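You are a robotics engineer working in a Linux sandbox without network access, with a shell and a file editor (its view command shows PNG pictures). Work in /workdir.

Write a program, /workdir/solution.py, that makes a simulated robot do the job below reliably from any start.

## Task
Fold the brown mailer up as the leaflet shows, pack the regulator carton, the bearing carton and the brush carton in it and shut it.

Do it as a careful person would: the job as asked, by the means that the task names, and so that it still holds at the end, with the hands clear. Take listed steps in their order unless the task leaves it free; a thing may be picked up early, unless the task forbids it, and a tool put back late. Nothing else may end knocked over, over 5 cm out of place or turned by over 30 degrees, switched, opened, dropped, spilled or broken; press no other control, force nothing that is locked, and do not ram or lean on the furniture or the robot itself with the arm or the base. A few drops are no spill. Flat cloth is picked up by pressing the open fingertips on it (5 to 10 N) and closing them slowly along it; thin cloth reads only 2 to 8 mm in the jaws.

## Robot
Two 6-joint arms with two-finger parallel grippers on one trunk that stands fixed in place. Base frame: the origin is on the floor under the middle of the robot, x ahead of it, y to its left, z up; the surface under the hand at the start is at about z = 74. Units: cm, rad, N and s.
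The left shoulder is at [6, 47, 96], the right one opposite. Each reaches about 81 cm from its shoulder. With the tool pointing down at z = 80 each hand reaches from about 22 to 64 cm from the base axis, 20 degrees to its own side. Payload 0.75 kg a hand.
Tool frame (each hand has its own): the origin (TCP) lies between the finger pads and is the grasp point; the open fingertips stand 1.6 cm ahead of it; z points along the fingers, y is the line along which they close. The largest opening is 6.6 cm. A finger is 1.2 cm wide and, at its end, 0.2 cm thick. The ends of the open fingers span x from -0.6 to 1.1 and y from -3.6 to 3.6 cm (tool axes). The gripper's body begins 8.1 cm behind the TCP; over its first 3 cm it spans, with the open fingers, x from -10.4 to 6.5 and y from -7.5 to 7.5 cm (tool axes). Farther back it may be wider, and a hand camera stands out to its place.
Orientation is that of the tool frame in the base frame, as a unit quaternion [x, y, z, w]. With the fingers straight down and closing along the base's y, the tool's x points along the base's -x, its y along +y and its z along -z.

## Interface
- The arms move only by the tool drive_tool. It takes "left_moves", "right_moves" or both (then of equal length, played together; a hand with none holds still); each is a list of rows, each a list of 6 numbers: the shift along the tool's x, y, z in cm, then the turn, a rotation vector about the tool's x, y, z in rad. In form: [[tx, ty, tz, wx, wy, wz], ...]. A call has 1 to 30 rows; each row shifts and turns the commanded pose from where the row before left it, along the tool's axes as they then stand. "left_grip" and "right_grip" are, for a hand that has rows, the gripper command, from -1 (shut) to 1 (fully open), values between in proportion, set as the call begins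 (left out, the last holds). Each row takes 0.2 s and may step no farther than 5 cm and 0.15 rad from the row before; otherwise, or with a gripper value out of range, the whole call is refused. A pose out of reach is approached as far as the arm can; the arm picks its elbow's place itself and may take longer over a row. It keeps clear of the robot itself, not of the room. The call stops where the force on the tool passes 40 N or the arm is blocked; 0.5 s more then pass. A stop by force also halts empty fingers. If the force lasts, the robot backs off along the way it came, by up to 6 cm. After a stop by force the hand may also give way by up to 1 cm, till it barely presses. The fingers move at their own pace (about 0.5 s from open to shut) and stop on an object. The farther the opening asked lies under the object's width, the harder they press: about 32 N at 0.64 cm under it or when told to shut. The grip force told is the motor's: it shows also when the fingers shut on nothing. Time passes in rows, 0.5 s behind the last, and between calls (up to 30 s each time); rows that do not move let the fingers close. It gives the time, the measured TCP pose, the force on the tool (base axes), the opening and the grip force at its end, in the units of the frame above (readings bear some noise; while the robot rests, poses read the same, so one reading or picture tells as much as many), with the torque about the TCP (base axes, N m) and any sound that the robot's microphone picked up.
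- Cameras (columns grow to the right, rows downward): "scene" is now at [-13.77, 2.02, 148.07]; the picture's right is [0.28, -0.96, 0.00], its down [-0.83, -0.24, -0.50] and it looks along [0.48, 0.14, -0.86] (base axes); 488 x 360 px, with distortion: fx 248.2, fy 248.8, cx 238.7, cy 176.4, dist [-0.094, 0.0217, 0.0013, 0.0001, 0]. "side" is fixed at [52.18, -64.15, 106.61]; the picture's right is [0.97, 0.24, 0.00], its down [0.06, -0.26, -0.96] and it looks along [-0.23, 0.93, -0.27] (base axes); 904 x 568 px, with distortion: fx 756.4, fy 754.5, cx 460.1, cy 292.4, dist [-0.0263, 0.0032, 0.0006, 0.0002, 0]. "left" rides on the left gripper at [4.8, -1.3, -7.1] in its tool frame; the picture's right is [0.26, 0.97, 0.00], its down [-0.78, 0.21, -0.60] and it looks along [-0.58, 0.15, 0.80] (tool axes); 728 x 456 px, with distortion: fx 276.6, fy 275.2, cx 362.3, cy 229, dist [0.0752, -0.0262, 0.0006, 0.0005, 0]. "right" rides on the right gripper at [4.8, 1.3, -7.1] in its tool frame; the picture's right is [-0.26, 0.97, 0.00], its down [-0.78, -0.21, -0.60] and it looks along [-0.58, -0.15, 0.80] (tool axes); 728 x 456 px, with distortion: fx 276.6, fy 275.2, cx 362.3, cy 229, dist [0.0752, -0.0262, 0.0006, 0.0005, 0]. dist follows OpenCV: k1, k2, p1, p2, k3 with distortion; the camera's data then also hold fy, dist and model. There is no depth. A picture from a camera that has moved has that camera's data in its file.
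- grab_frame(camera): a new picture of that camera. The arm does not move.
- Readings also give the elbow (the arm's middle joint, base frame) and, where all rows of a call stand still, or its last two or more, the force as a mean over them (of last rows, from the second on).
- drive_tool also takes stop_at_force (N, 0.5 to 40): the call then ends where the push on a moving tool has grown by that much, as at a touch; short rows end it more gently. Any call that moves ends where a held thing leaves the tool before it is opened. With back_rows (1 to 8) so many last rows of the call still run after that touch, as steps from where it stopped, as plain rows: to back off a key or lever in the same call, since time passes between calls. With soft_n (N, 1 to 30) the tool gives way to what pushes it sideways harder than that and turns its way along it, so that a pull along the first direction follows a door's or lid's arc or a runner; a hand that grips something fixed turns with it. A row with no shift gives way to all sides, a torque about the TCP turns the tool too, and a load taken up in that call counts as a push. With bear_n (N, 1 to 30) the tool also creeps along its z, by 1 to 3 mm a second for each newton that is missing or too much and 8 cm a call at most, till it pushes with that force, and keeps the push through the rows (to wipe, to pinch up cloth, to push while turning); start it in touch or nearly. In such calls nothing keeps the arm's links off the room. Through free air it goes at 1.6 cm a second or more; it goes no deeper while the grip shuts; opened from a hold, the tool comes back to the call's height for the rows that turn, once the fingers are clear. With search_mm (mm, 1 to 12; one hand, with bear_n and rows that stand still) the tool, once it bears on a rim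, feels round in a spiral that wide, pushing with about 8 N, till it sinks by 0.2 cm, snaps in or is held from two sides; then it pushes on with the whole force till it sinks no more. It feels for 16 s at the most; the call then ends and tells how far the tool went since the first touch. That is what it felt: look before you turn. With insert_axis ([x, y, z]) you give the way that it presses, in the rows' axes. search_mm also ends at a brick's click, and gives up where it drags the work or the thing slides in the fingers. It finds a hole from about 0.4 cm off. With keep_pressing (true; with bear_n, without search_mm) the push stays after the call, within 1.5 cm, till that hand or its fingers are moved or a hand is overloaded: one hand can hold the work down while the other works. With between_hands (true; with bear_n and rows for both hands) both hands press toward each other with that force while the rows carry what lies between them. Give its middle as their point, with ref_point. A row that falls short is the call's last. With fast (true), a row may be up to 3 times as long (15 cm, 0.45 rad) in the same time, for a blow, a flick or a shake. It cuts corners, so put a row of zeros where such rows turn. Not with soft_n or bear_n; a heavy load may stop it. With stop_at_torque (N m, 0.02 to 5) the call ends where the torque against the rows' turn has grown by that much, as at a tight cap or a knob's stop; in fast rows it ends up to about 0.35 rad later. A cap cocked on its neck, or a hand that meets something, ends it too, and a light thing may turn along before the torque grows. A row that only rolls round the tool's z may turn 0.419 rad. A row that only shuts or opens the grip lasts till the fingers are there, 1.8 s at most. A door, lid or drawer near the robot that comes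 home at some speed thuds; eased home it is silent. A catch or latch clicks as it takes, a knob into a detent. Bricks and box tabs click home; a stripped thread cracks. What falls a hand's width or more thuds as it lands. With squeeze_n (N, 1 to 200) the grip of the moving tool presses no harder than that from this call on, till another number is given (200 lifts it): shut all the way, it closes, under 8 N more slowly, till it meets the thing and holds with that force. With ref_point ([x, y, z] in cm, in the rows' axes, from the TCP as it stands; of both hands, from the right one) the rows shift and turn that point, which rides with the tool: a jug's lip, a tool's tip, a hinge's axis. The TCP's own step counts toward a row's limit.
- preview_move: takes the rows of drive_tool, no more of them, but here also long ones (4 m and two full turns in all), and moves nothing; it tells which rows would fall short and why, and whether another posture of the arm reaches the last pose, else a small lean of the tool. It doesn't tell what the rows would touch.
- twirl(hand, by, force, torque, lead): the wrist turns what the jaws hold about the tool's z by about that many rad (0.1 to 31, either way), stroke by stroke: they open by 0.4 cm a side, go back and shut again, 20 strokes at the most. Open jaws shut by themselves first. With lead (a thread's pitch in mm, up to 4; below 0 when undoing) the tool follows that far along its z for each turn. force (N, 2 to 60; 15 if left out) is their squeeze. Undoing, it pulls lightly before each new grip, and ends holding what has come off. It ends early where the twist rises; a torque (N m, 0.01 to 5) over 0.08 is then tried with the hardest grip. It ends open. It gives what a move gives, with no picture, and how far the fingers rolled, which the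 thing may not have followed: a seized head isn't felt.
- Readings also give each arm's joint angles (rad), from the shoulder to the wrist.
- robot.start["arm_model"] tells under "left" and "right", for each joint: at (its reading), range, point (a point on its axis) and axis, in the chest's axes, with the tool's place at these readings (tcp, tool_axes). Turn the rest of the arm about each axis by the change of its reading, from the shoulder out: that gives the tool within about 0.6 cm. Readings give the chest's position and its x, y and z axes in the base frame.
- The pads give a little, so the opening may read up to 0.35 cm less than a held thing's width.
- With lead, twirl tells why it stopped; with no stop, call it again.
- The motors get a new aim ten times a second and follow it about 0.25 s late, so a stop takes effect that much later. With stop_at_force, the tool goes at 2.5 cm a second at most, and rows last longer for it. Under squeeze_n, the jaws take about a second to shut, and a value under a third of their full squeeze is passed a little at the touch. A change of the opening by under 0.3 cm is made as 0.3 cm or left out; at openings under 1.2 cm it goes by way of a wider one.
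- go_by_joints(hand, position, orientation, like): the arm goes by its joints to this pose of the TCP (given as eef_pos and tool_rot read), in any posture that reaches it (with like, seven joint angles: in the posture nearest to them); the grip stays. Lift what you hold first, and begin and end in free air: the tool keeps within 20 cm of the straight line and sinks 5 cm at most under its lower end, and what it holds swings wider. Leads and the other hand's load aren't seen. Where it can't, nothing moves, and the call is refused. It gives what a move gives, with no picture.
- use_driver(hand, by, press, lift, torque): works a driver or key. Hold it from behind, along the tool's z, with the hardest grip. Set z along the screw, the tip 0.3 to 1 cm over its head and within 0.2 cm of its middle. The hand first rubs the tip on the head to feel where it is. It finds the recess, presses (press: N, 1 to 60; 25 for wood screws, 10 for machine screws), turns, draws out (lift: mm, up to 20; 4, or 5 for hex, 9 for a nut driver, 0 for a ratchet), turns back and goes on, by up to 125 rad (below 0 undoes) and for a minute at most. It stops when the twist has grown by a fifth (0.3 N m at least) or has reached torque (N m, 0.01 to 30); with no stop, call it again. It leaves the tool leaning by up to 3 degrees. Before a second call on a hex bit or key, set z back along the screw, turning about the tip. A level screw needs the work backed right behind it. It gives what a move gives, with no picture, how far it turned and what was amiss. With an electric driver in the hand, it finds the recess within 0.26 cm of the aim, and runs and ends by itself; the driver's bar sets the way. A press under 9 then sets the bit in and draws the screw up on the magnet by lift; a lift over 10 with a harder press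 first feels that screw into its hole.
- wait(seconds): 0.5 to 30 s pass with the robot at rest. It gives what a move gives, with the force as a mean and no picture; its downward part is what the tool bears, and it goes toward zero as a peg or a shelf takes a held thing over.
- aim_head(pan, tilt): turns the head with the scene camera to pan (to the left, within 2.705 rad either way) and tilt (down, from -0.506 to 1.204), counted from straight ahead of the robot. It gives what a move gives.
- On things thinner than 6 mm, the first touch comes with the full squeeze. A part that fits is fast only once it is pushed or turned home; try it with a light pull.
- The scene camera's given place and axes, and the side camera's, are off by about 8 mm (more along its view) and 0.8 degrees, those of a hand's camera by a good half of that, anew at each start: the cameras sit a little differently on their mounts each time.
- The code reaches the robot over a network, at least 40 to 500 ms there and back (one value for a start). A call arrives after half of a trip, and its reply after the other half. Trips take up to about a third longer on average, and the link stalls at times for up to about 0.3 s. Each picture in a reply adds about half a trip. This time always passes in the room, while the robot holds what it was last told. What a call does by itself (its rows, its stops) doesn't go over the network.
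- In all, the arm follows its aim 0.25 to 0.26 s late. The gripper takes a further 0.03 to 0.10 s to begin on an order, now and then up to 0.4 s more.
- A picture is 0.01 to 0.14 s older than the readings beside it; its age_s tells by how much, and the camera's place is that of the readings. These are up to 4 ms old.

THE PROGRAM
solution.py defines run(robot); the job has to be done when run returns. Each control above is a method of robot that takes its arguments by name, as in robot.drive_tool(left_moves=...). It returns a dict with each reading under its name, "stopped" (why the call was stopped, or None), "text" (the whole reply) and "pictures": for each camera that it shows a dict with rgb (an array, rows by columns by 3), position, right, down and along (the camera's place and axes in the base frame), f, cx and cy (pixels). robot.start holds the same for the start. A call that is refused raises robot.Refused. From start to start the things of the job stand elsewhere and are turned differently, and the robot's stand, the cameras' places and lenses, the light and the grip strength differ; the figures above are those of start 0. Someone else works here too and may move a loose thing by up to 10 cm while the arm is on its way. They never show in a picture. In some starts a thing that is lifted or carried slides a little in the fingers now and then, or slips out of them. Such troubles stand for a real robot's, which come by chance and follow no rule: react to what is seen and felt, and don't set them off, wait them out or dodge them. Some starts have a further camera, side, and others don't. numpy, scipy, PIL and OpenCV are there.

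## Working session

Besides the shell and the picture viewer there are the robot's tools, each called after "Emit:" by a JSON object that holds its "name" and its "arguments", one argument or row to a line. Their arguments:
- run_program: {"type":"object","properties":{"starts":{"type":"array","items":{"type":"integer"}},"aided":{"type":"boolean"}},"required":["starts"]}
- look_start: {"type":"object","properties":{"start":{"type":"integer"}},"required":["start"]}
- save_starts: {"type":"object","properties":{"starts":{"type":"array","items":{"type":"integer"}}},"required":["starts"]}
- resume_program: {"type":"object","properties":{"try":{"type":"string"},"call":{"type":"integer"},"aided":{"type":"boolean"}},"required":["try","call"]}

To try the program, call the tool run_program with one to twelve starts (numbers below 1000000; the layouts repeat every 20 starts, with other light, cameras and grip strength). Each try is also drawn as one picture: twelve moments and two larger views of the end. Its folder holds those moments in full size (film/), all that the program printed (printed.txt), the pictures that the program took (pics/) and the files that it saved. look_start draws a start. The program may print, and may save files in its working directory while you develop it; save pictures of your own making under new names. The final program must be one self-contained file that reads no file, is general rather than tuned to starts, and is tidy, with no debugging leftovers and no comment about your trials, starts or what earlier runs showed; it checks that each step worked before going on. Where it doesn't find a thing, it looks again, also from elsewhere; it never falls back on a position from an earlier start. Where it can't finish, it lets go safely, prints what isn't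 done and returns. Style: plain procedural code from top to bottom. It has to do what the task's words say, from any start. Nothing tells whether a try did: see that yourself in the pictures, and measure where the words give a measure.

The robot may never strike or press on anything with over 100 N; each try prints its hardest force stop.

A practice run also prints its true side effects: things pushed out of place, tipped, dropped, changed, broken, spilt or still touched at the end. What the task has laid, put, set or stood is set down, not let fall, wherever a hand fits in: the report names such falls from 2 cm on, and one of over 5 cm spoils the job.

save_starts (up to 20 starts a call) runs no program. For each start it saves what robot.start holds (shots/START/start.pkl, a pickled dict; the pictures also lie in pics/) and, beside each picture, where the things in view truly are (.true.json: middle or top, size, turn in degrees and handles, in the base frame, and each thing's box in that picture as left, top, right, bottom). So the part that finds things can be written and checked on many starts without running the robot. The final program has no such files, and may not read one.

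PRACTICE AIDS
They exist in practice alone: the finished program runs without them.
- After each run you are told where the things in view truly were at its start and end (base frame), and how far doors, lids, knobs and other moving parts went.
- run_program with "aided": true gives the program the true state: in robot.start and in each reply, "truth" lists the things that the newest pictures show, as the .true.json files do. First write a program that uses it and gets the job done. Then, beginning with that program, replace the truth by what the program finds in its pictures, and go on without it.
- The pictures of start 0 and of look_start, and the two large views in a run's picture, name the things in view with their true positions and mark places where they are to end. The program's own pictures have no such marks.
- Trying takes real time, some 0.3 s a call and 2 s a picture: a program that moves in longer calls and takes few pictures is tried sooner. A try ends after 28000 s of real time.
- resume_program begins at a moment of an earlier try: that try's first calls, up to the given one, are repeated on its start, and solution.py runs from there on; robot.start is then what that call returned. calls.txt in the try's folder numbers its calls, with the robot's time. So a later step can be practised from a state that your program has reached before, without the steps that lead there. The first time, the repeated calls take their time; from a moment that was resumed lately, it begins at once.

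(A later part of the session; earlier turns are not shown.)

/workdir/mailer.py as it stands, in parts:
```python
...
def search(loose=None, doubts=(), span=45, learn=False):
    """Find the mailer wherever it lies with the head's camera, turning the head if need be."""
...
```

```bash
cd /workdir; python - <<'E'
import re,glob,numpy as np
# where did the cartons land relative to the tray, and how did the tray move during the put?
for f in sorted(glob.glob('runs/069*/log.txt')+glob.glob('runs/07*/log.txt')):
    L=open(f).read().split('\n'); tray=None; pos={}; out=[]; on=False; moved=''
    for l in L:
        if l.startswith('MARK 12'): on=True
        m=re.search(r'@([-\d.]+),([-\d.]+),([-\d.]+) ([-\d]+)/',l)
        if m:
            t=np.array([float(m[1]),float(m[2]),float(m[4])])
            if on and tray is not None and not l.startswith('MARK') and ' put:' in l: moved+=f' tray{(t-tray).round(1).tolist()}'
            tray=t
        for m in re.finditer(r'(reg|bea|bru)\[([-\d.]+), ([-\d.]+), ([-\d.]+)\]',l): pos[m[1]]=np.array([float(m[2]),float(m[3])])
        if ' put:' in l: hand=l.split()[2]
        m=re.search(r'in tray (\w\w\w)',l)
        if m and m[1] in pos:
            a=np.radians(tray[2]); d=pos[m[1]]-tray[:2]; out.append(f"{m[1]}/{hand} {d@[np.cos(a),np.sin(a)]:.1f},{d@[-np.sin(a),np.cos(a)]:.1f}{moved}"); moved=''
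    if out: print(f[5:16],' | '.join(out))
E
```

```text
069_start4/ reg/r -1.7,-0.6 | bea/l -3.2,-1.3 | bru/l 2.9,-1.1 tray[-0.2, 0.0, 2.0]
069_start8/ reg/r -2.1,-0.6 | bea/l -3.3,-1.3
069_start9/ reg/r -1.9,-0.3 | bea/r -2.4,-1.8 | bru/r 3.5,-1.1
070_start0/ reg/r -1.8,-0.5 | bea/l -3.5,-0.9 | bru/l -5.2,-2.3 tray[3.6, -8.7, -7.0] tray[0.8, -0.7, 0.0] tray[0.1, -0.2, 0.0] tray[0.4, -0.2, 0.0] tray[-0.8, 1.6, -1.0]
070_start21 reg/l -2.7,-0.6 tray[0.1, 0.5, 0.0] | bea/r -1.8,-1.8 | bru/l 3.1,-1.2
070_start3/ reg/r -1.5,-0.5 | bea/r -2.2,-1.5 | bru/l 2.7,-0.6
070_start5/ reg/r -1.9,-1.1 tray[0.1, 0.0, 0.0] tray[0.0, 0.0, 0.0] tray[0.0, 0.1, 0.0] tray[-0.1, -0.1, 0.0] | bea/l -3.5,-3.1 tray[-0.1, 0.1, 1.0] | bru/l 2.5,-1.3 tray[0.9, -0.6, -6.0] tray[-0.5, 0.1, 2.0]
070_start6/ reg/r -2.0,-0.3 | bea/r -2.4,-1.3 | bru/l 2.8,-0.5 tray[0.7, -0.5, -6.0]
070_start8/ reg/r -2.1,0.1 | bea/l -3.3,-1.7 | bru/l 2.6,-0.9
071_start10 reg/r -2.3,0.5 | bea/r -2.6,-1.3 | bru/r 4.3,-0.9
071_start13 reg/r -2.5,0.2 | bea/r -2.7,-1.7 | bru/r 4.3,-0.9
071_start14 reg/r -2.7,0.1 | bea/l -4.0,-0.1 | bru/r 4.1,-1.5
071_start17 reg/r -2.6,0.3 | bea/l -3.6,-0.7 | bru/l 3.2,0.4
071_start18 reg/r -2.7,0.4 | bea/l -4.1,-0.1 | bru/l 3.3,-1.4
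071_start7/ reg/r -2.7,0.0 | bea/r -2.7,-1.6 | bru/l 3.2,-0.1
073_start20 reg/r -2.6,-0.1 | bea/l -3.9,-0.7 | bru/l -8.4,17.2 | bru/l 3.2,-1.3
073_start22 reg/r -2.5,0.3 | bea/l -3.8,0.2 | bru/r 3.9,-1.2 tray[0.0, -0.3, 0.0]
073_start31 reg/r -2.5,0.3 | bea/r -2.7,-0.4 | bru/l 3.5,-0.9
073_start32 reg/r -2.7,0.4 | bea/r -2.8,-1.1 | bru/l 2.9,0.4
073_start35 reg/r -2.6,0.4 | bea/r -2.6,-1.2 | bru/r 4.2,-1.2
073_start36 reg/r -2.7,0.1 | bea/l -3.5,-1.1 | bru/r 4.0,-0.2 tray[0.0, -0.3, 0.0]
073_start39 reg/r -2.4,0.3 | bea/r -2.7,-1.2 | bru/r 3.9,-1.0 tray[-0.1, -0.2, 1.0]
076_start10 reg/r -2.4,-0.1 | bea/l -3.9,-1.1
076_start10 reg/l -3.0,-0.2 tray[-0.5, 0.5, -3.0] | bea/r -2.9,-1.5 | bru/l -19.2,1.2 | bru/l 3.2,-1.0
```

```bash
cd /workdir && python - <<'E'
import cv2,numpy as np
d='runs/075_start101/pics/'
ims=[cv2.imread(d+n+'.png')[0:260,x:x+420] for n,x in (('503_left',230),('527_right',130),('556_left',40))]
ims=[np.clip(255*(i/255.)**0.7,0,255).astype(np.uint8) for i in ims]
cv2.imwrite('tmp/a.png',cv2.resize(np.hstack(ims),None,fx=1.25,fy=1.25))
E
```

```text
(no output)
```

View /workdir/tmp/a.png

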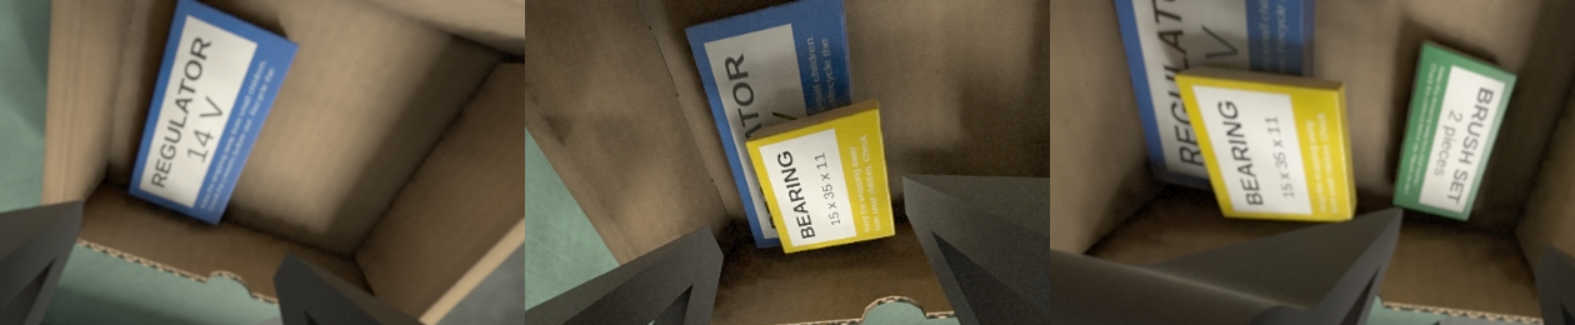

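```bash
cd /workdir && awk '$1>=479 && $1<=507' runs/075_start101/calls.txt | tr '\n' ';'; echo; awk '/MARK 14/{f=1} /MARK 15/{f=0} f' runs/076_start101/log.txt | cut -c1-150 | sed -n 2,60p
```

```text
479 957.5 s grab_frame;480 959.8 s drive_tool;481 962.1 s drive_tool;482 963.1 s drive_tool;483 963.3 s grab_frame;484 968.0 s drive_tool;485 968.1 s grab_frame;486 970.6 s drive_tool;487 971.6 s drive_tool;488 971.8 s grab_frame;489 973.5 s drive_tool;490 974.3 s drive_tool;491 976.2 s drive_tool;492 977.6 s drive_tool;493 983.9 s drive_tool;494 987.2 s drive_tool;495 988.2 s drive_tool;496 989.5 s drive_tool;497 990.7 s drive_tool;498 991.6 s drive_tool;499 992.4 s drive_tool;500 993.5 s drive_tool;501 994.5 s drive_tool;502 996.4 s drive_tool;503 997.5 s drive_tool;504 997.6 s grab_frame;505 1000.6 s drive_tool;506 1005.4 s drive_tool;507 1005.6 s grab_frame;
440 travel:818 r [34.7 -0.5 22.1] e [-0.1 0.2 0.1] F [0 0 -2] w 6.59 
441 travel:818 l [-19. 25. 8.2] e [-0. -0.1 -0.4] F [-3 -9 1] w 6.55 
 view 59 approach:1067 left brush 0.79 [59.07 19.02 269.97] true ([59.3, 19.0, 74.8], -90.0)
 pick brush hand=left lean=12 mount=-1 tilt=0 None
443 lower_onto:1090 l [-18.1 25.5 4.3] e [-0.1 0.2 0.1] F [-3 -8 1] w 5.85 
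444 lower_onto:1090 l [-18. 25.1 2.4] e [-0. -0.2 -0.4] F [-2 -4 2] w 5.85 
 view 60 lower_onto:1091 left brush 0.76 [59.07 19. 269.85] true ([59.3, 19.0, 74.8], -90.0)
446 lower_onto:1095 l [-18. 25.1 1.5] e [-0. -0.2 -0.2] F [-1 -3 3] w 5.85 
447 lower_onto:1095 l [-18. 25.1 0.7] e [-0. -0.2 -0.1] F [-4 -7 1] w 5.85 
448 pick:1103 l [-18.1 25. 0.6] e [-0. -0. -0.] F [-3 -8 0] w 3.5 
449 pick:1105 l [-18.1 25.3 4.9] e [-0.2 -0. -0.5] F [0 1 -4] w 3.5 bru[59.4, 19.1, 79.0]-89/1 
451 travel:818 l [-19.1 -3.2 5.] e [-0.1 -0.2 -0.2] F [0 1 2] w 0.0 bru[35.7, 21.0, 74.8]-163/0 
451 travel:818 l [-19.1 -3.2 5.] e [-0.1 -0.2 -0.2] F [0 1 2] w 0.0 
452 put:1117 l [3.4 -1.5 8.5] e [-0.4 -0. -0.3] F [-5 -3 -1] w 0.0 
453 put:1132 l [3.7 -1.3 8.8] e [-0.1 0.2 -0.] F [-5 -4 1] w 4.24 
CARTON LOST
 view 61 in tray brush 0.0 
455 pack:1246 l [-18.5 -3.4 5.1] e [0.5 -0.4 -0.1] F [1 1 1] w 4.24 
456 glance:865 l [-20.9 -2.6 14.7] e [0.1 -0.1 -0.3] F [1 3 -1] w 6.59 
 view 62 glance:867 left wrong=1.1 [32.78 2.51 -94.78] lid=4.0 err [-0.72 0.61 -1.78] 
458 travel:818 l [-30.2 -5.2 22.2] e [-0. 0.1 0.2] F [0 1 -3] w 6.59 
 view 63 seek:930 scene brush 0.25 [35.07 21.13 197.87] true ([35.7, 21.0, 74.8], -163.0)
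461 travel:818 l [-18.6 0.7 8.6] e [0.1 0.1 -0.1] F [-2 -3 2] w 6.59 
 view 64 approach:1067 left brush 0.78 [35.28 21.07 196.63] true ([35.7, 21.0, 74.8], -163.0)
 pick brush hand=left lean=12 mount=-1 tilt=0 None
463 lower_onto:1090 l [-19.3 1.7 4.] e [-0.2 -0.1 -0.2] F [-1 -1 2] w 5.79 
464 lower_onto:1090 l [-19. 2. 2.8] e [0.1 0.2 0.1] F [1 1 1] w 5.79 
 view 65 lower_onto:1091 left brush 0.75 [35.29 21.05 196.58] true ([35.7, 21.0, 74.8], -163.0)
466 lower_onto:1095 l [-19.1 1.9 1.7] e [-0. 0.1 0.] F [0 0 2] w 5.79 
467 lower_onto:1095 l [-19.1 1.9 0.8] e [-0. 0.1 0.1] F [1 1 2] w 5.79 
468 pick:1103 l [-19.1 1.9 0.8] e [-0. 0. -0.] F [-1 1 2] w 3.5 
469 pick:1105 l [-19. 1.8 5.1] e [0.1 -0.1 -0.2] F [0 1 -3] w 3.5 bru[35.5, 20.8, 79.2]-163/1 
471 travel:818 l [-19.1 -3.1 5.5] e [-0.1 -0.1 0.1] F [0 1 2] w 3.5 bru[32.6, 21.6, 79.8]-3/15 
472 put:1117 l [3.7 -1.4 8.7] e [-0.1 0.1 -0.2] F [-4 -4 0] w 3.5 bru[32.4, -1.2, 83.1]-3/14 
473 put:1122 l [3.8 -1.5 7.7] e [-0. 0. -0.] F [0 1 2] w 3.5 bru[32.4, -1.3, 82.1]-3/14 
474 put:1122 l [3.8 -1.6 5.] e [-0. -0.1 -0.1] F [0 1 1] w 3.5 bru[32.2, -1.3, 79.4]-2/14 
475 put:1122 l [3.9 -1.5 3.1] e [0.1 0. -0.] F [1 0 2] w 3.5 bru[32.3, -1.4, 77.4]-2/14 
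476 put:1122 l [3.8 -1.5 2.3] e [-0. -0. -0.] F [0 1 1] w 3.5 bru[32.3, -1.3, 76.6]-3/14 
477 put:1122 l [3.7 -1.5 1.6] e [-0.1 -0. 0.1] F [0 1 5] w 3.5 bru[32.3, -1.3, 75.9]-3/14 
478 put:1124 l [3.8 -1.5 1.6] e [0. 0. 0.1] F [-1 -1 5] w 3.55 
479 put:1127 l [3.7 -1.5 0.9] e [-0.1 0. -0.3] F [1 0 7] w 3.57 bru[32.3, -1.2, 75.2]-5/4 
480 put:1130 l [3.6 -1.5 2.7] e [-0.2 -0. -0.5] F [0 1 -3] w 4.18 bea[32.1, 5.8, 77.1]-3/0 
481 put:1132 l [3.7 -1.5 8.5] e [-0.1 0. -0.4] F [0 1 -2] w 4.18 
 view 66 in tray brush 3.03 
483 pack:1246 l [-18.8 -3.1 5.6] e [0.2 -0.1 0.2] F [0 0 1] w 4.18 
484 glance:865 l [-20.8 -2.8 14.8] e [0.2 -0.3 -0.2] F [2 5 -2] w 6.57 
 view 67 glance:867 left wrong=0.6 [32.79 2.61 -94.71] lid=3.5 err [-0.71 0.71 -1.71] 
```

Emit:
{"name": "resume_program", "arguments": {
  "try": "runs/075_start101",
  "call": 496,
  "aided": true
}}

```text
start 101: the program ran to its end; ended at 990 s after 3 calls; force stops 0; side effects: kit brushes is still touched; picture: runs/082_start101/film.png
truly, at the start (base frame, cm): brown mailer middle [26.4, 20.6, 74.1], turned -35.0 degrees; regulator carton middle [51.1, 1.4, 75.0], turned -86.0 degrees; brown mailer inside top [26.6, 21.0, 74.3], turned -35.0 degrees; bearing carton middle [33.4, -9.2, 74.8], turned -171.0 degrees; brush carton middle [57.8, 17.3, 74.8], turned -51.0 degrees; brown mailer back wall middle [31.7, 28.1, 74.1], turned to -0.0 degrees (shut 90.0, open 0.0); brown mailer lid middle [36.8, 35.4, 74.1], turned to -0.0 degrees (shut 90.0, open 0.0); brown mailer right lid wing middle [45.2, 29.5, 74.1], turned to 0.0 degrees (shut 90.0, open 0.0); brown mailer right back ear middle [40.6, 21.6, 74.1], turned to 0.0 degrees (shut 90.0, open 0.0); brown mailer left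 lid wing middle [28.4, 41.3, 74.1], turned to 0.0 degrees (shut 90.0, open 0.0); brown mailer left back ear middle [22.6, 34.3, 74.1], turned to 0.0 degrees (shut 90.0, open 0.0); brown mailer tuck flap middle [41.7, 42.4, 74.1], turned to -0.0 degrees (shut 90.0, open 0.0); brown mailer right outer wall middle [36.5, 13.6, 74.1], turned to -0.0 degrees (shut 90.0, open 0.0); brown mailer left outer wall middle [16.3, 27.7, 74.1], turned to -0.0 degrees (shut 90.0, open 0.0); brown mailer right front ear middle [30.3, 7.0, 74.1], turned to -0.0 degrees (shut 90.0, open 0.0); brown mailer right wall top middle [39.6, 11.4, 74.1], turned to 0.0 degrees (shut 90.0, open 0.0)
truly, at the end (base frame, cm): brown mailer middle [33.9, 2.3, 74.1], turned -91.0 degrees; regulator carton middle [33.3, 5.7, 75.3], turned -3.0 degrees; brown mailer inside top [34.3, 2.3, 74.3], turned -91.0 degrees; bearing carton middle [32.0, 4.4, 77.1], turned 2.0 degrees; brush carton middle [32.7, -1.0, 79.3], turned -180.0 degrees; brown mailer front wall middle [28.2, 2.4, 77.6], turned to 89.5 degrees (shut 90.0, open 0.0); brown mailer right wall top middle [33.8, -6.2, 81.1], turned to 79.4 degrees (shut 90.0, open 0.0); brown mailer right inner wall middle [33.8, -5.8, 77.8], turned to 99.9 degrees (shut 90.0, open 0.0); brown mailer right outer wall middle [33.8, -6.5, 77.6], turned to 89.7 degrees (shut 90.0, open 0.0); brown mailer right back ear middle [36.9, -6.2, 77.5], turned to 89.5 degrees (shut 90.0, open 0.0); brown mailer back wall middle [39.6, 2.2, 77.6], turned to 89.3 degrees (shut 90.0, open 0.0); brown mailer lid middle [39.7, 2.2, 86.5], turned to 0.0 degrees (shut 90.0, open 0.0); brown mailer left inner wall middle [34.0, 10.4, 77.8], turned to 99.2 degrees (shut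 90.0, open 0.0); brown mailer left wall top middle [34.0, 10.8, 81.1], turned to 80.1 degrees (shut 90.0, open 0.0); brown mailer left front ear middle [30.8, 10.9, 77.5], turned to 89.5 degrees (shut 90.0, open 0.0); brown mailer right lid wing middle [39.5, -8.0, 86.5], turned to 0.1 degrees (shut 90.0, open 0.0)
truly, parts that move: brown mailer back wall turns from 90 (shut) to 0 (open) degrees: -0 at the start, -0 to 89.3 on the way, 89.3 at the end; brown mailer lid turns from 90 (shut) to 0 (open) degrees: -0 at the start, -0 to 0.5 on the way, 0 at the end; brown mailer right lid wing turns from 90 (shut) to 0 (open) degrees: 0 at the start, 0 to 0.1 on the way, 0.1 at the end; brown mailer right back ear turns from 90 (shut) to 0 (open) degrees: 0 at the start, 0 to 89.5 on the way, 89.5 at the end; brown mailer left lid wing turns from 90 (shut) to 0 (open) degrees: 0 at the start, -0.7 to 0 on the way, -0.7 at the end; brown mailer left back ear turns from 90 (shut) to 0 (open) degrees: 0 at the start, 0 to 89.5 on the way, 89.5 at the end; brown mailer tuck flap turns from 90 (shut) to 0 (open) degrees: -0 at the start, -0 to 10.5 on the way, 10.5 at the end; brown mailer right outer wall turns from 90 (shut) to 0 (open) degrees: -0 at the start, -0 to 89.7 on the way, 89.7 at the end
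989.5
('left', [31.54, -0.97, 80.47], [0.998, -0.01, 0.001, 0.064], 3.5, [-0.3, 0.7, 1.6], [1.059, 0.77, 0.0, 1.255, 0.072, 1.007, -2.136])
('right', [31.14, -33.35, 98.32], [0.751, -0.659, 0.01, -0.044], 6.59, [0.0, 1.4, -0.2], [0.489, -0.26, 0.0, 2.112, 0.014, 1.203, -1.218])
scene [('brown mailer', [33.9, 2.3, 74.1], -91.0, 0), ('regulator carton', [33.3, 5.7, 75.3], -3.0, 0), ('bearing carton', [32.0, 4.4, 77.1], 2.0, 0), ('brush carton', [32.7, -1.0, 79.3], -180.0, 14)]
left [('brown mailer', [33.9, 2.3, 74.1], -91.0, 0), ('regulator carton', [33.3, 5.7, 75.3], -3.0, 0), ('bearing carton', [32.0, 4.4, 77.1], 2.0, 0), ('brush carton', [32.7, -1.0, 79.3], -180.0, 14)]
right [('brown mailer', [33.9, 2.3, 74.1], -91.0, 0), ('regulator carton', [33.3, 5.7, 75.3], -3.0, 0), ('bearing carton', [32.0, 4.4, 77.1], 2.0, 0), ('brush carton', [32.7, -1.0, 79.3], -180.0, 14)]
```

```bash
cd /workdir && ls && wc -l mailer.py && cmp mailer.py old/mailer_074.py && grep -n "^def " mailer.py | head -200
```

```text
__pycache__
dev.py
devrun.py
dry.py
dry2.py
first.py
geo.py
job.py
kin.py
lg.py
mailer.py
matplotlib_free.py
mot.py
mot0.py
old
pack.py
pics
plan.py
pm.py
redry.py
runs
shots
show.py
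sm.sh
solution.py
start0
steps.py
tmp
tools_mont.py
trial.py
views.py
vis.py
vis0.py
2093 mailer.py
30:def vec(*values):
34:def unit(v):
38:def cos(a):
42:def sin(a):
46:def turn(axis, a):
50:def ry(rad):
55:def rz(rad):
60:def rotation_between(a, b):
77:def shoulder(h):
81:def links(h, q):
89:def tcp_at(h, q):
94:def tip_at(h, q):
99:def jacobian(h, q, p):
105:def joints_for(h, pose, near=None):
121:def solve(h, pose, near=None):
140:def reaches(h, pose, spare=1.5):
149:def read_pose(h):
153:def width(h):
157:def pinches_card(h):
161:def joints(h):
168:def tip(h):
172:def aim(h):
176:def force_of(pose):
180:def between(a, b, share):
185:def lifted(pose, up, back=0):
189:def take_stock(h):
195:def fill_in(h, path, step):
208:def plan_rows(h, poses):
226:def drive(h, commands, options):
236:def move(h, path, jaws=None, step=3.0, free=False, **options):
267:def swing(h, a, b, stride=0.11):
272:def goto(h, pose, jaws=None):
276:def descend(h, pose, heights, jaws=None):
281:def track(h, path, step=0.8):
290:def press(h, force):
296:def lift_off(h, height):
300:def pinch(h, pose, rows=5):
307:def tool(h, yaw, tilt, roll=0):
315:def leaning(out, tilt, mount, aside=0):
323:def pointing(back, mount):
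330:def across(R, out):
335:def swung(pose, hinge, axis, a):
347:def draw_blank():
372:def trace_rim(outline):
388:def side_angles(h, outer, top, inner):
392:def locked_side(h):
399:def folded(name, angles):
410:def placed(name, place, angles):
415:def rim_points(name, place, angles):
420:def at(p, R, force=(0, 0, 0)):
426:def local_pose(h):
431:def local_tip(h):
435:def cuboid(kind, spot):
451:def colours(rgb):
470:def shoot(camera):
476:def lens(pic, errors=None):
501:def sample(image, pixels, outside=0.0):
505:def plan_view(pic, image, height=0):
510:def cell_of(points):
514:def value_at(points, chart):
518:def disc(cells):
522:def silhouette(project, place, angles, shape):
529:def misfit(pic, project, place, angles):
538:def outline(project, eye, place, angles, shape, skip):
558:def find_edges(pic, pixels, normals, reach):
572:def locate(pic, loose, learn, skip):
633:def reconsider(pic, doubts):
647:def unsure(shift, yaw):
654:def find_mailer(pic, span):
674:def chart_bench(pic):
683:def chart_things(pic, inland):
702:def find_carton(pic, kind, near):
760:def parked(h):
764:def headroom(pose):
771:def raised_panels(place=None, angles=None):
779:def gap(h, pose, panels, load=0):
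789:def routes(h, goal):
804:def travel(h, goal, jaws=None, load=0):
821:def park(h):
834:def sight(camera, loose=None, doubts=(), learn=False, skip=()):
841:def search(loose=None, doubts=(), span=45, learn=False):
858:def watch_pose(h):
862:def glance(h, loose=None, doubts=(), pose=None):
879:def is_at(place):
883:def inland(u, v, place):
888:def survey():
914:def spy(camera, kind, near=None, least=0.4):
923:def seek(kind):
950:def paint(chart, points, value=1):
954:def chart_cartons(but=None):
961:def footprints(kind, spots, ends=0.0, sides=0.0):
969:def on_bench(kind, spots):
973:def free_spots(kind, banned):
984:def astride(yaw, lean, mount, tilt=0):
990:def over(pose):
994:def workable(h, pose, panels, spare=1.3):
998:def grasp_pose(job, spot):
1004:def grasps(kind, spot):
1019:def plan_shift(kind, spot, banned):
1040:def plan_rake(kind, spot):
1056:def approach(kind, plan):
1083:def holds(h, kind):
1087:def lower_onto(kind, job, jaws):
1099:def pick(kind, job):
1112:def put(kind, h, pose, way, dip=0):
1136:def rake(kind):
1156:def shift_carton(kind, banned):
1168:def swept_zone():
1187:def clear_bench():
1212:def seen_in_tray(h, kind):
1219:def check_tray(h):
1229:def pack(kind):
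1265:def straddle(h, panel, spare):
1285:def rock(h, panel, spare):
1307:def by_inner_wall(h, v, a, r):
1314:def bend_overhang(h):
1329:def pry(h, panel):
1344:def scoop(h, panel, hinge, R, depth):
1366:def hold_down(h, u, v, R, force=32):
1372:def steady(h):
1388:def haul(h, grip, stops, lift):
1399:def drag(goal, arrived):
1419:def tuck_in_reach():
1423:def by_tuck(a, u, lean, length=TUCK_V - WALL_V, r=3.1):
1429:def take_flat_tuck():
1448:def fetch_blank():
1466:def place_blank():
1494:def room_all_round():
1500:def hold_flat(h, u):
1507:def pry_panels():
1524:def on_wall(side, a, r, u, off):
1529:def into_wall(side, a):
1533:def crease(h, side, goal):
1546:def overfold_back(goal):
1570:def fold_back():
1580:def reach_front(R):
1585:def raise_front():
1604:def overfold_front(goal):
1619:def fold_front():
1635:def push_ear(h, side):
1663:def fold_ears(h, walls):
1677:def hold_front(h):
1694:def leave_front(h):
1698:def fold_left_ears():
1702:def fold_right_ears():
1711:def raise_side(h):
1730:def right_back(h):
1757:def iron(h):
1773:def roll_side(h):
1803:def fold_side(h):
1818:def fold_right_side():
1822:def fold_left_side():
1829:def place_tray():
1852:def on_lid(panel, p, R, force=(0, 0, 0), **angles):
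1858:def on_tuck(h, tuck, lid=0, u=4.5, force=(0, 0, 0)):
1862:def beside_lid(h):
1866:def take_tuck(h):
1878:def leave_tuck(h):
1883:def straighten_tuck():
1893:def crease_tuck():
1905:def fold_wing(h):
1930:def fold_wings():
1939:def dip_lid(dips):
1949:def hold_rim():
1959:def fork(lean):
1963:def outside(panel, v, lid, tuck=0, off=MID_CARD):
1969:def tuck_in():
1991:def on_top(lid, lean=0, jaws=OPEN, force=0):
1996:def press_lid():
2005:def tucked():
2010:def shut_lid():
2033:def begin(robot):
2051:def let_go():
2084:def run(robot):
```

```bash
cd /workdir && sed -n 1,470p mailer.py
```

```text
"""Fold a mailer up from its flat blank, pack three cartons in it and shut it.

Units are cm, N and degrees; joint angles and yaws are in rad.
A pose is (fingertip, rotation) or (fingertip, rotation, force that the hand is to exert).
A place on the bench is (x, y, yaw). The mailer's own frame has its origin on the bench under the
middle of the base, with u to the right, v toward the lid and z up.
"""
import re
from itertools import product

import cv2
import numpy as np
from scipy.ndimage import map_coordinates
from scipy.optimize import least_squares, minimize
from scipy.spatial import cKDTree
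from scipy.spatial.transform import Rotation

S = {}  # What is known about the robot and the bench; begin() lists the entries.


class Stuck(Exception):
    """A step cannot be done."""


# ---------------------------------------------------------------- vectors

U, V, UP = np.eye(3)


def vec(*values):
    return np.array(values, float)


def unit(v):
    return v / np.linalg.norm(v)


def cos(a):
    return np.cos(np.radians(a))


def sin(a):
    return np.sin(np.radians(a))


def turn(axis, a):
    return Rotation.from_rotvec(np.radians(a) * unit(axis)).as_matrix()


def ry(rad):
    c, s = np.cos(rad), np.sin(rad)
    return np.array([[c, 0, s], [0, 1, 0], [-s, 0, c]])


def rz(rad):
    c, s = np.cos(rad), np.sin(rad)
    return np.array([[c, -s, 0], [s, c, 0], [0, 0, 1]])


def rotation_between(a, b):
    return Rotation.from_matrix(a.T @ b).as_rotvec()


# ---------------------------------------------------------------- the arms' kinematics

SIDE = {'left': -1.0, 'right': 1.0}
OTHER = {'left': 'right', 'right': 'left'}
UPPER_ARM, ELBOW_BEND, FOREARM, HAND, FINGERTIP = 30.594, 0.1974, 30.0, 19.97, 1.6
Q_LOW = vec(-3.05, -1.81, 0.035, -3.05, -1.83, -3.05)
Q_HIGH = vec(3.05, 1.221, 3.10, 3.05, 2.19, 3.05)
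STIFFNESS = vec(80, 280, 300, 40, 130, 20)  # N m per rad
SLACK = vec(0.002, 0.010, 0.009, 0.005, 0.006, 0.004)  # how far friction holds each joint back
OPEN, SHUT = 6.6, 0.0
TABLE = 74.0


def shoulder(h):
    return vec(6, -47 * SIDE[h], 96)


def links(h, q):
    """The elbow, the wrist, and the axes of the shoulder, the forearm and the tool."""
    base = rz(SIDE[h] * q[0])
    elbow = shoulder(h) + base @ ry(q[1] + ELBOW_BEND)[:, 2] * UPPER_ARM
    fore = base @ ry(q[1] + q[2]) @ rz(SIDE[h] * q[3])
    return elbow, elbow + fore[:, 2] * FOREARM, base, fore, fore @ ry(q[4]) @ rz(SIDE[h] * q[5])


def tcp_at(h, q):
    _, wrist, _, _, R = links(h, q)
    return wrist + R[:, 2] * HAND, R


def tip_at(h, q):
    p, R = tcp_at(h, q)
    return p + FINGERTIP * R[:, 2], R


def jacobian(h, q, p):
    elbow, wrist, base, fore, R = links(h, q)
    axes = vec(SIDE[h] * UP, base[:, 1], base[:, 1], SIDE[h] * fore[:, 2], fore[:, 1], SIDE[h] * R[:, 2])
    return np.cross(axes, p - vec(shoulder(h), shoulder(h), elbow, wrist, wrist, wrist)).T


def joints_for(h, pose, near=None):
    """Elbow-up joint angles for a pose, whatever the joints' limits; None if it is too far."""
    p, R = pose[:2]
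    d = p - R[:, 2] * (HAND + FINGERTIP) - shoulder(h)
    bearing, out, far = np.arctan2(d[1], d[0]), np.hypot(d[0], d[1]), np.linalg.norm(d)
    if far > UPPER_ARM + FOREARM - 0.02:
        return None
    upper = np.arctan2(out, d[2]) - np.arccos((UPPER_ARM ** 2 + far ** 2 - FOREARM ** 2) / (2 * UPPER_ARM * far))
    fore = np.arctan2(out - UPPER_ARM * np.sin(upper), d[2] - UPPER_ARM * np.cos(upper))
    M = (rz(bearing) @ ry(fore)).T @ R
    postures = [vec(SIDE[h] * bearing, upper - ELBOW_BEND, fore - upper + ELBOW_BEND,
                    SIDE[h] * np.arctan2(k * M[1, 2], k * M[0, 2]), k * np.arccos(np.clip(M[2, 2], -1, 1)),
                    SIDE[h] * np.arctan2(k * M[2, 1], -k * M[2, 0])) for k in (1, -1)]
    return postures[0] if near is None else min(postures, key=lambda q: abs(q - near).sum())


def solve(h, pose, near=None):
    """Joint angles within the limits for a pose; the tool may lean a little to get there."""
    low, high = Q_LOW + S['offset'][h] + 0.02, Q_HIGH + S['offset'][h] - 0.02
    q = joints_for(h, pose, near)
    if q is not None and (q > low).all() and (q < high).all() and (near is None or abs(q - near).max() < 1):
        return q

    def miss(q):
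        p, R = tip_at(h, q)
        return np.r_[p - pose[0], 2 * rotation_between(R, pose[1])]

    closer = joints_for(h, (pose[0] + 4 * unit(shoulder(h) - pose[0]), pose[1]))
    for guess in [g for g in (near, q, closer) if g is not None][:1]:
        fit = least_squares(miss, np.clip(guess, low, high), bounds=(low, high))
        if np.linalg.norm(fit.fun) < 0.36:
            return fit.x
    raise Stuck(f'the {h} hand cannot reach {pose[0].round(1)}')


def reaches(h, pose, spare=1.5):
    """Whether a pose lies well within the arm's reach, with the wrist bent."""
    q = joints_for(h, pose)
    return (q is not None and (q > Q_LOW + 0.1).all() and (q < Q_HIGH - 0.08).all() and q[4] > 0.28
            and np.linalg.norm(links(h, q)[1] - shoulder(h)) < UPPER_ARM + FOREARM - spare)


# ---------------------------------------------------------------- moving the arms

def read_pose(h):
    return vec(*S['reading'][h + '_eef_pos']), Rotation.from_quat(S['reading'][h + '_tool_rot']).as_matrix()


def width(h):
    return S['reading'][h + '_grip_width']


def pinches_card(h):
    return 0.05 < width(h) < 0.6


def joints(h):
    """The true joint angles: the readings and the offsets that the cameras have shown."""
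    q = vec(*S['reading'][h + '_joint angles'])[[0, 1, 3, 4, 5, 6]]
    p = tcp_at(h, q)[0]
    return q + np.linalg.pinv(jacobian(h, q, p), 0.05) @ (read_pose(h)[0] - p) + S['offset'][h]


def tip(h):
    return tip_at(h, joints(h))


def aim(h):
    return (*tip_at(h, S['aim'][h]), S['push'][h])


def force_of(pose):
    return pose[2] if len(pose) > 2 else np.zeros(3)


def between(a, b, share):
    R = a[1] @ Rotation.from_rotvec(rotation_between(a[1], b[1]) * share).as_matrix()
    return a[0] + (b[0] - a[0]) * share, R, force_of(a) + (force_of(b) - force_of(a)) * share


def lifted(pose, up, back=0):
    return pose[0] + UP * up - pose[1][:, 2] * back, pose[1]


def take_stock(h):
    """Go on from where the hand is, as the robot does after a stop."""
    S['aim'][h], S['command'][h] = joints(h), read_pose(h)
    S['lead'][h], S['push'][h] = np.zeros(6), np.zeros(3)


def fill_in(h, path, step):
    """One pose for each row along a path."""
    poses = [aim(h)]
    for goal in path:
        start = poses[-1]
        shift = np.linalg.norm(goal[0] - start[0]) / step
        load = np.linalg.norm((force_of(goal) - force_of(start)) * (1, 1, 0.5)) / 7
        twist = np.linalg.norm(rotation_between(start[1], goal[1])) / 0.105
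        count = int(np.ceil(max(1, shift + load, twist)))
        poses += [between(start, goal, (i + 1) / count) for i in range(count)]
    return poses[1:]


def plan_rows(h, poses):
    """(joints, lead, command, force) for now and for each row that leads through these poses.

    The command runs ahead of the joints' friction and bends their springs by the force wanted.
    """
    plan = [(S['aim'][h], S['lead'][h], S['command'][h], S['push'][h])]
    for pose in poses:
        before, lead, last, _ = plan[-1]
        q = solve(h, pose, before)
        lead = np.clip(lead + 4 * (q - before), -SLACK, SLACK)
        flex = jacobian(h, q, pose[0]).T @ pose[2] / 100 / STIFFNESS
        command = tcp_at(h, q + lead + flex - S['offset'][h])
        count = 1 + int(max(np.linalg.norm(command[0] - last[0]) / 4.9,
                            np.linalg.norm(rotation_between(last[1], command[1])) / 0.147))
        plan += [(q, lead, between(last, command, (i + 1) / count)[:2], pose[2]) for i in range(count)]
    return plan


def drive(h, commands, options):
    """Send one call through these commanded poses, and tell why it ended early, if it did."""
    rows = [np.r_[a[1].T @ (b[0] - a[0]), rotation_between(a[1], b[1])].round(5).tolist()
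            for a, b in zip(commands, commands[1:])]
    reply = S['robot'].drive_tool(**{h + '_moves': rows}, **options)
    S['reading'] = reply
    S['clicks'] += reply['text'].count('click')
    return reply['text'] if reply['stopped'] or 'short by' in reply['text'] else None


def move(h, path, jaws=None, step=3.0, free=False, **options):
    """Move along a list of poses, by step cm a row, and tell whether the hand got through.

    jaws is the opening to take. A move that ends in free air also learns how far the arm sags.
    """
    plan = plan_rows(h, fill_in(h, path, step))
    if jaws is not None:
        options[h + '_grip'] = min(1.0, 2 * jaws / OPEN - 1)
    for first in range(0, len(plan) - 1, 30):
        part = plan[first:first + 31]
        try:
            stop = drive(h, [row[2] for row in part], options)
        except S['robot'].Refused:
            return False
        if stop:
            take_stock(h)
            row = re.search(r'in row (\d+).*held thing left', stop)
            if row:
                rest = [(*tip_at(h, q), force) for q, _, _, force in plan[first + int(row[1]):]]
                return move(h, rest, jaws, step, free, **options)
            if 'force on the tool' in stop and S['push'][OTHER[h]].any():
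                hold = aim(OTHER[h])
                take_stock(OTHER[h])
                move(OTHER[h], [hold], step=0.5)
            return False
        S['aim'][h], S['lead'][h], S['command'][h], S['push'][h] = part[-1]
    if free:
        S['command'][h] = between(S['command'][h], tcp_at(h, joints(h) - S['offset'][h] + S['lead'][h]), 0.7)[:2]
    return True


def swing(h, a, b, stride=0.11):
    """The poses on the straight way from one set of joint angles to another."""
    return [tip_at(h, q) for q in np.linspace(a, b, 2 + int(abs(b - a).max() / stride))[1:]]


def goto(h, pose, jaws=None):
    move(h, swing(h, S['aim'][h], solve(h, pose)) + [pose[:2]], jaws, step=4.0, free=True)


def descend(h, pose, heights, jaws=None):
    for height in heights:
        move(h, [lifted(pose, height)], jaws, step=1.0, free=True)


def track(h, path, step=0.8):
    """Follow a path pose by pose, and make up for how far the hand lags."""
    extra = np.zeros(3)
    for p, R, _ in path:
        move(h, [(p + extra, R)], step=step)
        extra = extra + 0.8 * (p - tip(h)[0])
        extra *= 2 / max(2, np.linalg.norm(extra))


def press(h, force):
    """Press with a force from where the fingers are."""
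    S['aim'][h], S['lead'][h] = joints(h), np.zeros(6)
    move(h, [(*tip(h), force)])


def lift_off(h, height):
    move(h, [tip(h), lifted(tip(h), height)], free=True)


def pinch(h, pose, rows=5):
    move(h, [pose] * rows, SHUT)
    return pinches_card(h)


# ---------------------------------------------------------------- the tool's attitudes

def tool(h, yaw, tilt, roll=0):
    """Fingers tilted from the vertical so that they point in from the hand's own side of the mailer."""
    s = SIDE[h]
    z = -vec(s * cos(yaw) * sin(tilt), sin(yaw) * sin(tilt), cos(tilt))
    x = vec(s * sin(yaw), -cos(yaw), 0)
    return np.column_stack([x, np.cross(z, x), z]) @ rz(np.radians(-s * roll))


def leaning(out, tilt, mount, aside=0):
    """Fingers that close along out and lean toward it, the gripper's bulky side toward mount."""
    z = -(out * sin(tilt) + UP * cos(tilt))
    x = np.cross(UP, out)
    x = -x * np.sign(x @ mount)
    return turn(np.cross(UP, -x), aside) @ np.column_stack([x, np.cross(z, x), z])


def pointing(back, mount):
    """Fingers that point away from back, the gripper's bulky side toward mount."""
    z = -unit(back)
    x = -unit(mount - z * (mount @ z))
    return np.column_stack([x, np.cross(z, x), z])


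def across(R, out):
    """The direction from the finger that lies toward out to the other one."""
    return -R[:, 1] * np.sign(R[:, 1] @ out)


def swung(pose, hinge, axis, a):
    M = turn(axis, a)
    return hinge + M @ (pose[0] - hinge), M @ pose[1]


# ---------------------------------------------------------------- the mailer and the cartons

CARTONS = {'regulator': (8.5, 5.2, 2.0), 'bearing': (4.6, 4.6, 1.7), 'brush': (6.2, 3.6, 1.6)}
MID_CARD = 0.15
WALL_V, TUCK_V = 5.65, 23.51  # the hinges of the front and back walls, and of the tuck flap


def draw_blank():
    """Each panel's parent, a point of its hinge, the way from there into it, and its outline."""
    def whole(half):
        return half + [(-u, v) for u, v in half[::-1]]

    panels = {
        'base': (None, (0, 0), (0, 1), whole([(8.82, -5.65), (8.82, 5.65)])),
        'front': ('base', (0, -5.65), (0, -1),
                  whole([(8.5, -5.65), (8.5, -12.55), (1.05, -12.55), (0.7, -11.8), (0.1, -11.5)])),
        'back': ('base', (0, 5.65), (0, 1), whole([(8.5, 5.65), (8.5, 12.55)])),
        'lid': ('back', (0, 12.55), (0, 1), whole([(7.7, 12.55), (7.7, 23.51)])),
        'tuck': ('lid', (0, 23.51), (0, 1),
                 whole([(7.26, 23.51), (7.26, 27.4), (7.08, 28.3), (6.6, 29.05), (5.9, 29.55), (5.0, 29.72)]))}
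    ear = [(8.5, 5.83), (13.8, 5.83), (13.8, 10.73), (11.35, 12.13), (8.5, 12.3)]
    wing = [(7.7, 12.7), (9.62, 13.23), (11.24, 14.37), (12.63, 15.88), (13.72, 17.49), (13.71, 20.69), (7.7, 22.8)]
    for h, s in SIDE.items():
        for name, parent, outline in (
                ('front_ear', 'front', [(u, -v) for u, v in ear]), ('back_ear', 'back', ear), ('wing', 'lid', wing),
                ('outer', 'base', [(8.82, -5.78), (15.72, -5.78), (15.72, 5.78), (8.82, 5.78)]),
                ('top', h + '_outer', [(15.72, -5.45), (16.4, -5.45), (16.4, 5.45), (15.72, 5.45)]),
                ('inner', h + '_top', [(16.4, -5.4), (23.18, -5.1), (23.18, 5.1), (16.4, 5.4)])):
            panels[f'{h}_{name}'] = parent, (s * outline[0][0], 0), (s, 0), [(s * u, v) for u, v in outline]
    return panels


def trace_rim(outline):
    """Points along an outline, the way that it runs there, and which of them are off the corners."""
    corner = vec(*outline)
    side = np.roll(corner, -1, 0) - corner
    sense = np.sign((corner[:, 0] * side[:, 1] - corner[:, 1] * side[:, 0]).sum())
    rows = vec(*[(*(p + d * t), MID_CARD, *(d / n * sense), 0, min(t, 1 - t) * n > 0.25)
                 for p, d, n in zip(corner, side, np.linalg.norm(side, axis=1))
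                 for t in np.arange(0, 1, 1 / np.ceil(n / 0.5))])
    return rows[:, :3], rows[:, 3:6], rows[:, 6] > 0


PANELS = draw_blank()
RIMS = {name: trace_rim(panel[3]) for name, panel in PANELS.items()}
LID_PANELS = ('back', 'lid', 'tuck', 'left_wing', 'right_wing', 'left_back_ear', 'right_back_ear')


def side_angles(h, outer, top, inner):
    return {h + '_outer': outer, h + '_top': top, h + '_inner': inner}


def locked_side(h):
    return {**side_angles(h, 90, 90, 90), h + '_front_ear': 90, h + '_back_ear': 90, 'front': 90}


TRAY = {**locked_side('left'), **locked_side('right'), 'back': 90}


def folded(name, angles):
    """The rotation and shift that take a panel from the flat blank to where these folds put it."""
    parent, hinge, out, _ = PANELS[name]
    if parent is None:
        return np.eye(3), np.zeros(3)
    R0, t0 = folded(parent, angles)
    hinge = vec(*hinge, MID_CARD)
    R = turn(vec(out[1], -out[0], 0), angles.get(name, 0))
    return R0 @ R, R0 @ (hinge - R @ hinge) + t0


def placed(name, place, angles):
    R, t = folded(name, angles)
    return rz(place[2]) @ R, rz(place[2]) @ t + vec(*place[:2], TABLE)


def rim_points(name, place, angles):
    R, t = placed(name, place, angles)
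    return RIMS[name][0] @ R.T + t


def at(p, R, force=(0, 0, 0)):
    """A pose that is given in the mailer's frame."""
    B = rz(S['place'][2])
    return vec(*S['place'][:2], TABLE) + B @ p, B @ R, B @ force


def local_pose(h):
    (p, R), B = tip(h), rz(S['place'][2])
    return (p - vec(*S['place'][:2], TABLE)) @ B, B.T @ R


def local_tip(h):
    return local_pose(h)[0]


def cuboid(kind, spot):
    corners = vec(*product((-0.5, 0.5), (-0.5, 0.5), (0, 1))) * CARTONS[kind]
    return corners @ rz(spot[2]).T + vec(*spot[:2], TABLE)


# ---------------------------------------------------------------- reading pictures

# The estimate has 33 numbers: the mailer's place, then each camera's errors. These are the offsets of
# the arm's six joints (for a hand's camera), and the shift and turn of the camera on its mount.
ERRORS_OF = {'left': slice(3, 15), 'right': slice(15, 27), 'scene': slice(27, 33)}
HAND_SPREAD = [0.015, 0.02, 0.02, 0.04, 0.04, 0.05] + [0.35] * 3 + [0.009] * 3
FIRST_SPREAD = vec(3, 3, 0.1, *HAND_SPREAD * 2, *[0.9] * 3, *[0.015] * 3)
GRID = np.stack([*np.meshgrid(np.arange(-5, 95, 0.5), np.arange(-65, 85, 0.5), indexing='ij'),
                 np.full((200, 300), TABLE)], -1)


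def colours(rgb):
    """Sort the pixels by their colour against the bench's, and give a map for finding card edges."""
    f = cv2.GaussianBlur(rgb.astype(np.float32), (0, 0), 0.7) + 4
    red, yellow, light = np.log(f[..., 0] / f[..., 1]), np.log(f[..., 1] / f[..., 2]), f[..., 1]
    green = (abs(red - yellow + 0.38) < 0.11) & (abs(red + yellow + 0.08) < 0.3) & (light > 70)
    red0, yellow0, light0 = [np.median(c[green]) if green.sum() > 300 else usual
                             for c, usual in ((red, -0.23), (yellow, 0.15), (light, 130))]
    red, yellow, lit = red - red0, yellow - yellow0, light > 0.36 * light0
    neutral = (red > 0.08) & (red < 0.3) & (yellow < 0.02) & (yellow > -0.3)
    return {'edge': f[..., 0] - np.exp(red0 + 0.185) * light,
            'bench': lit & (abs(red) < 0.12) & (abs(yellow) < 0.11),
            'card': lit & (red > 0.27) & (red < 0.6) & (yellow > 0.02) & (yellow < 0.36),
            'paper': neutral & (light > 1.25 * light0),
            'label': neutral & (light > 0.8 * light0),  # it may lie in the gripper's shadow
            'regulator': (yellow < -0.3) & (red < 0.1) & (f[..., 2] > 0.45 * light0),
            'bearing': lit & (yellow > 0.42) & (red > 0.1),
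            'brush': (light > 0.3 * light0) & (red < -0.14) & (yellow > -0.02)}


def shoot(camera):
```

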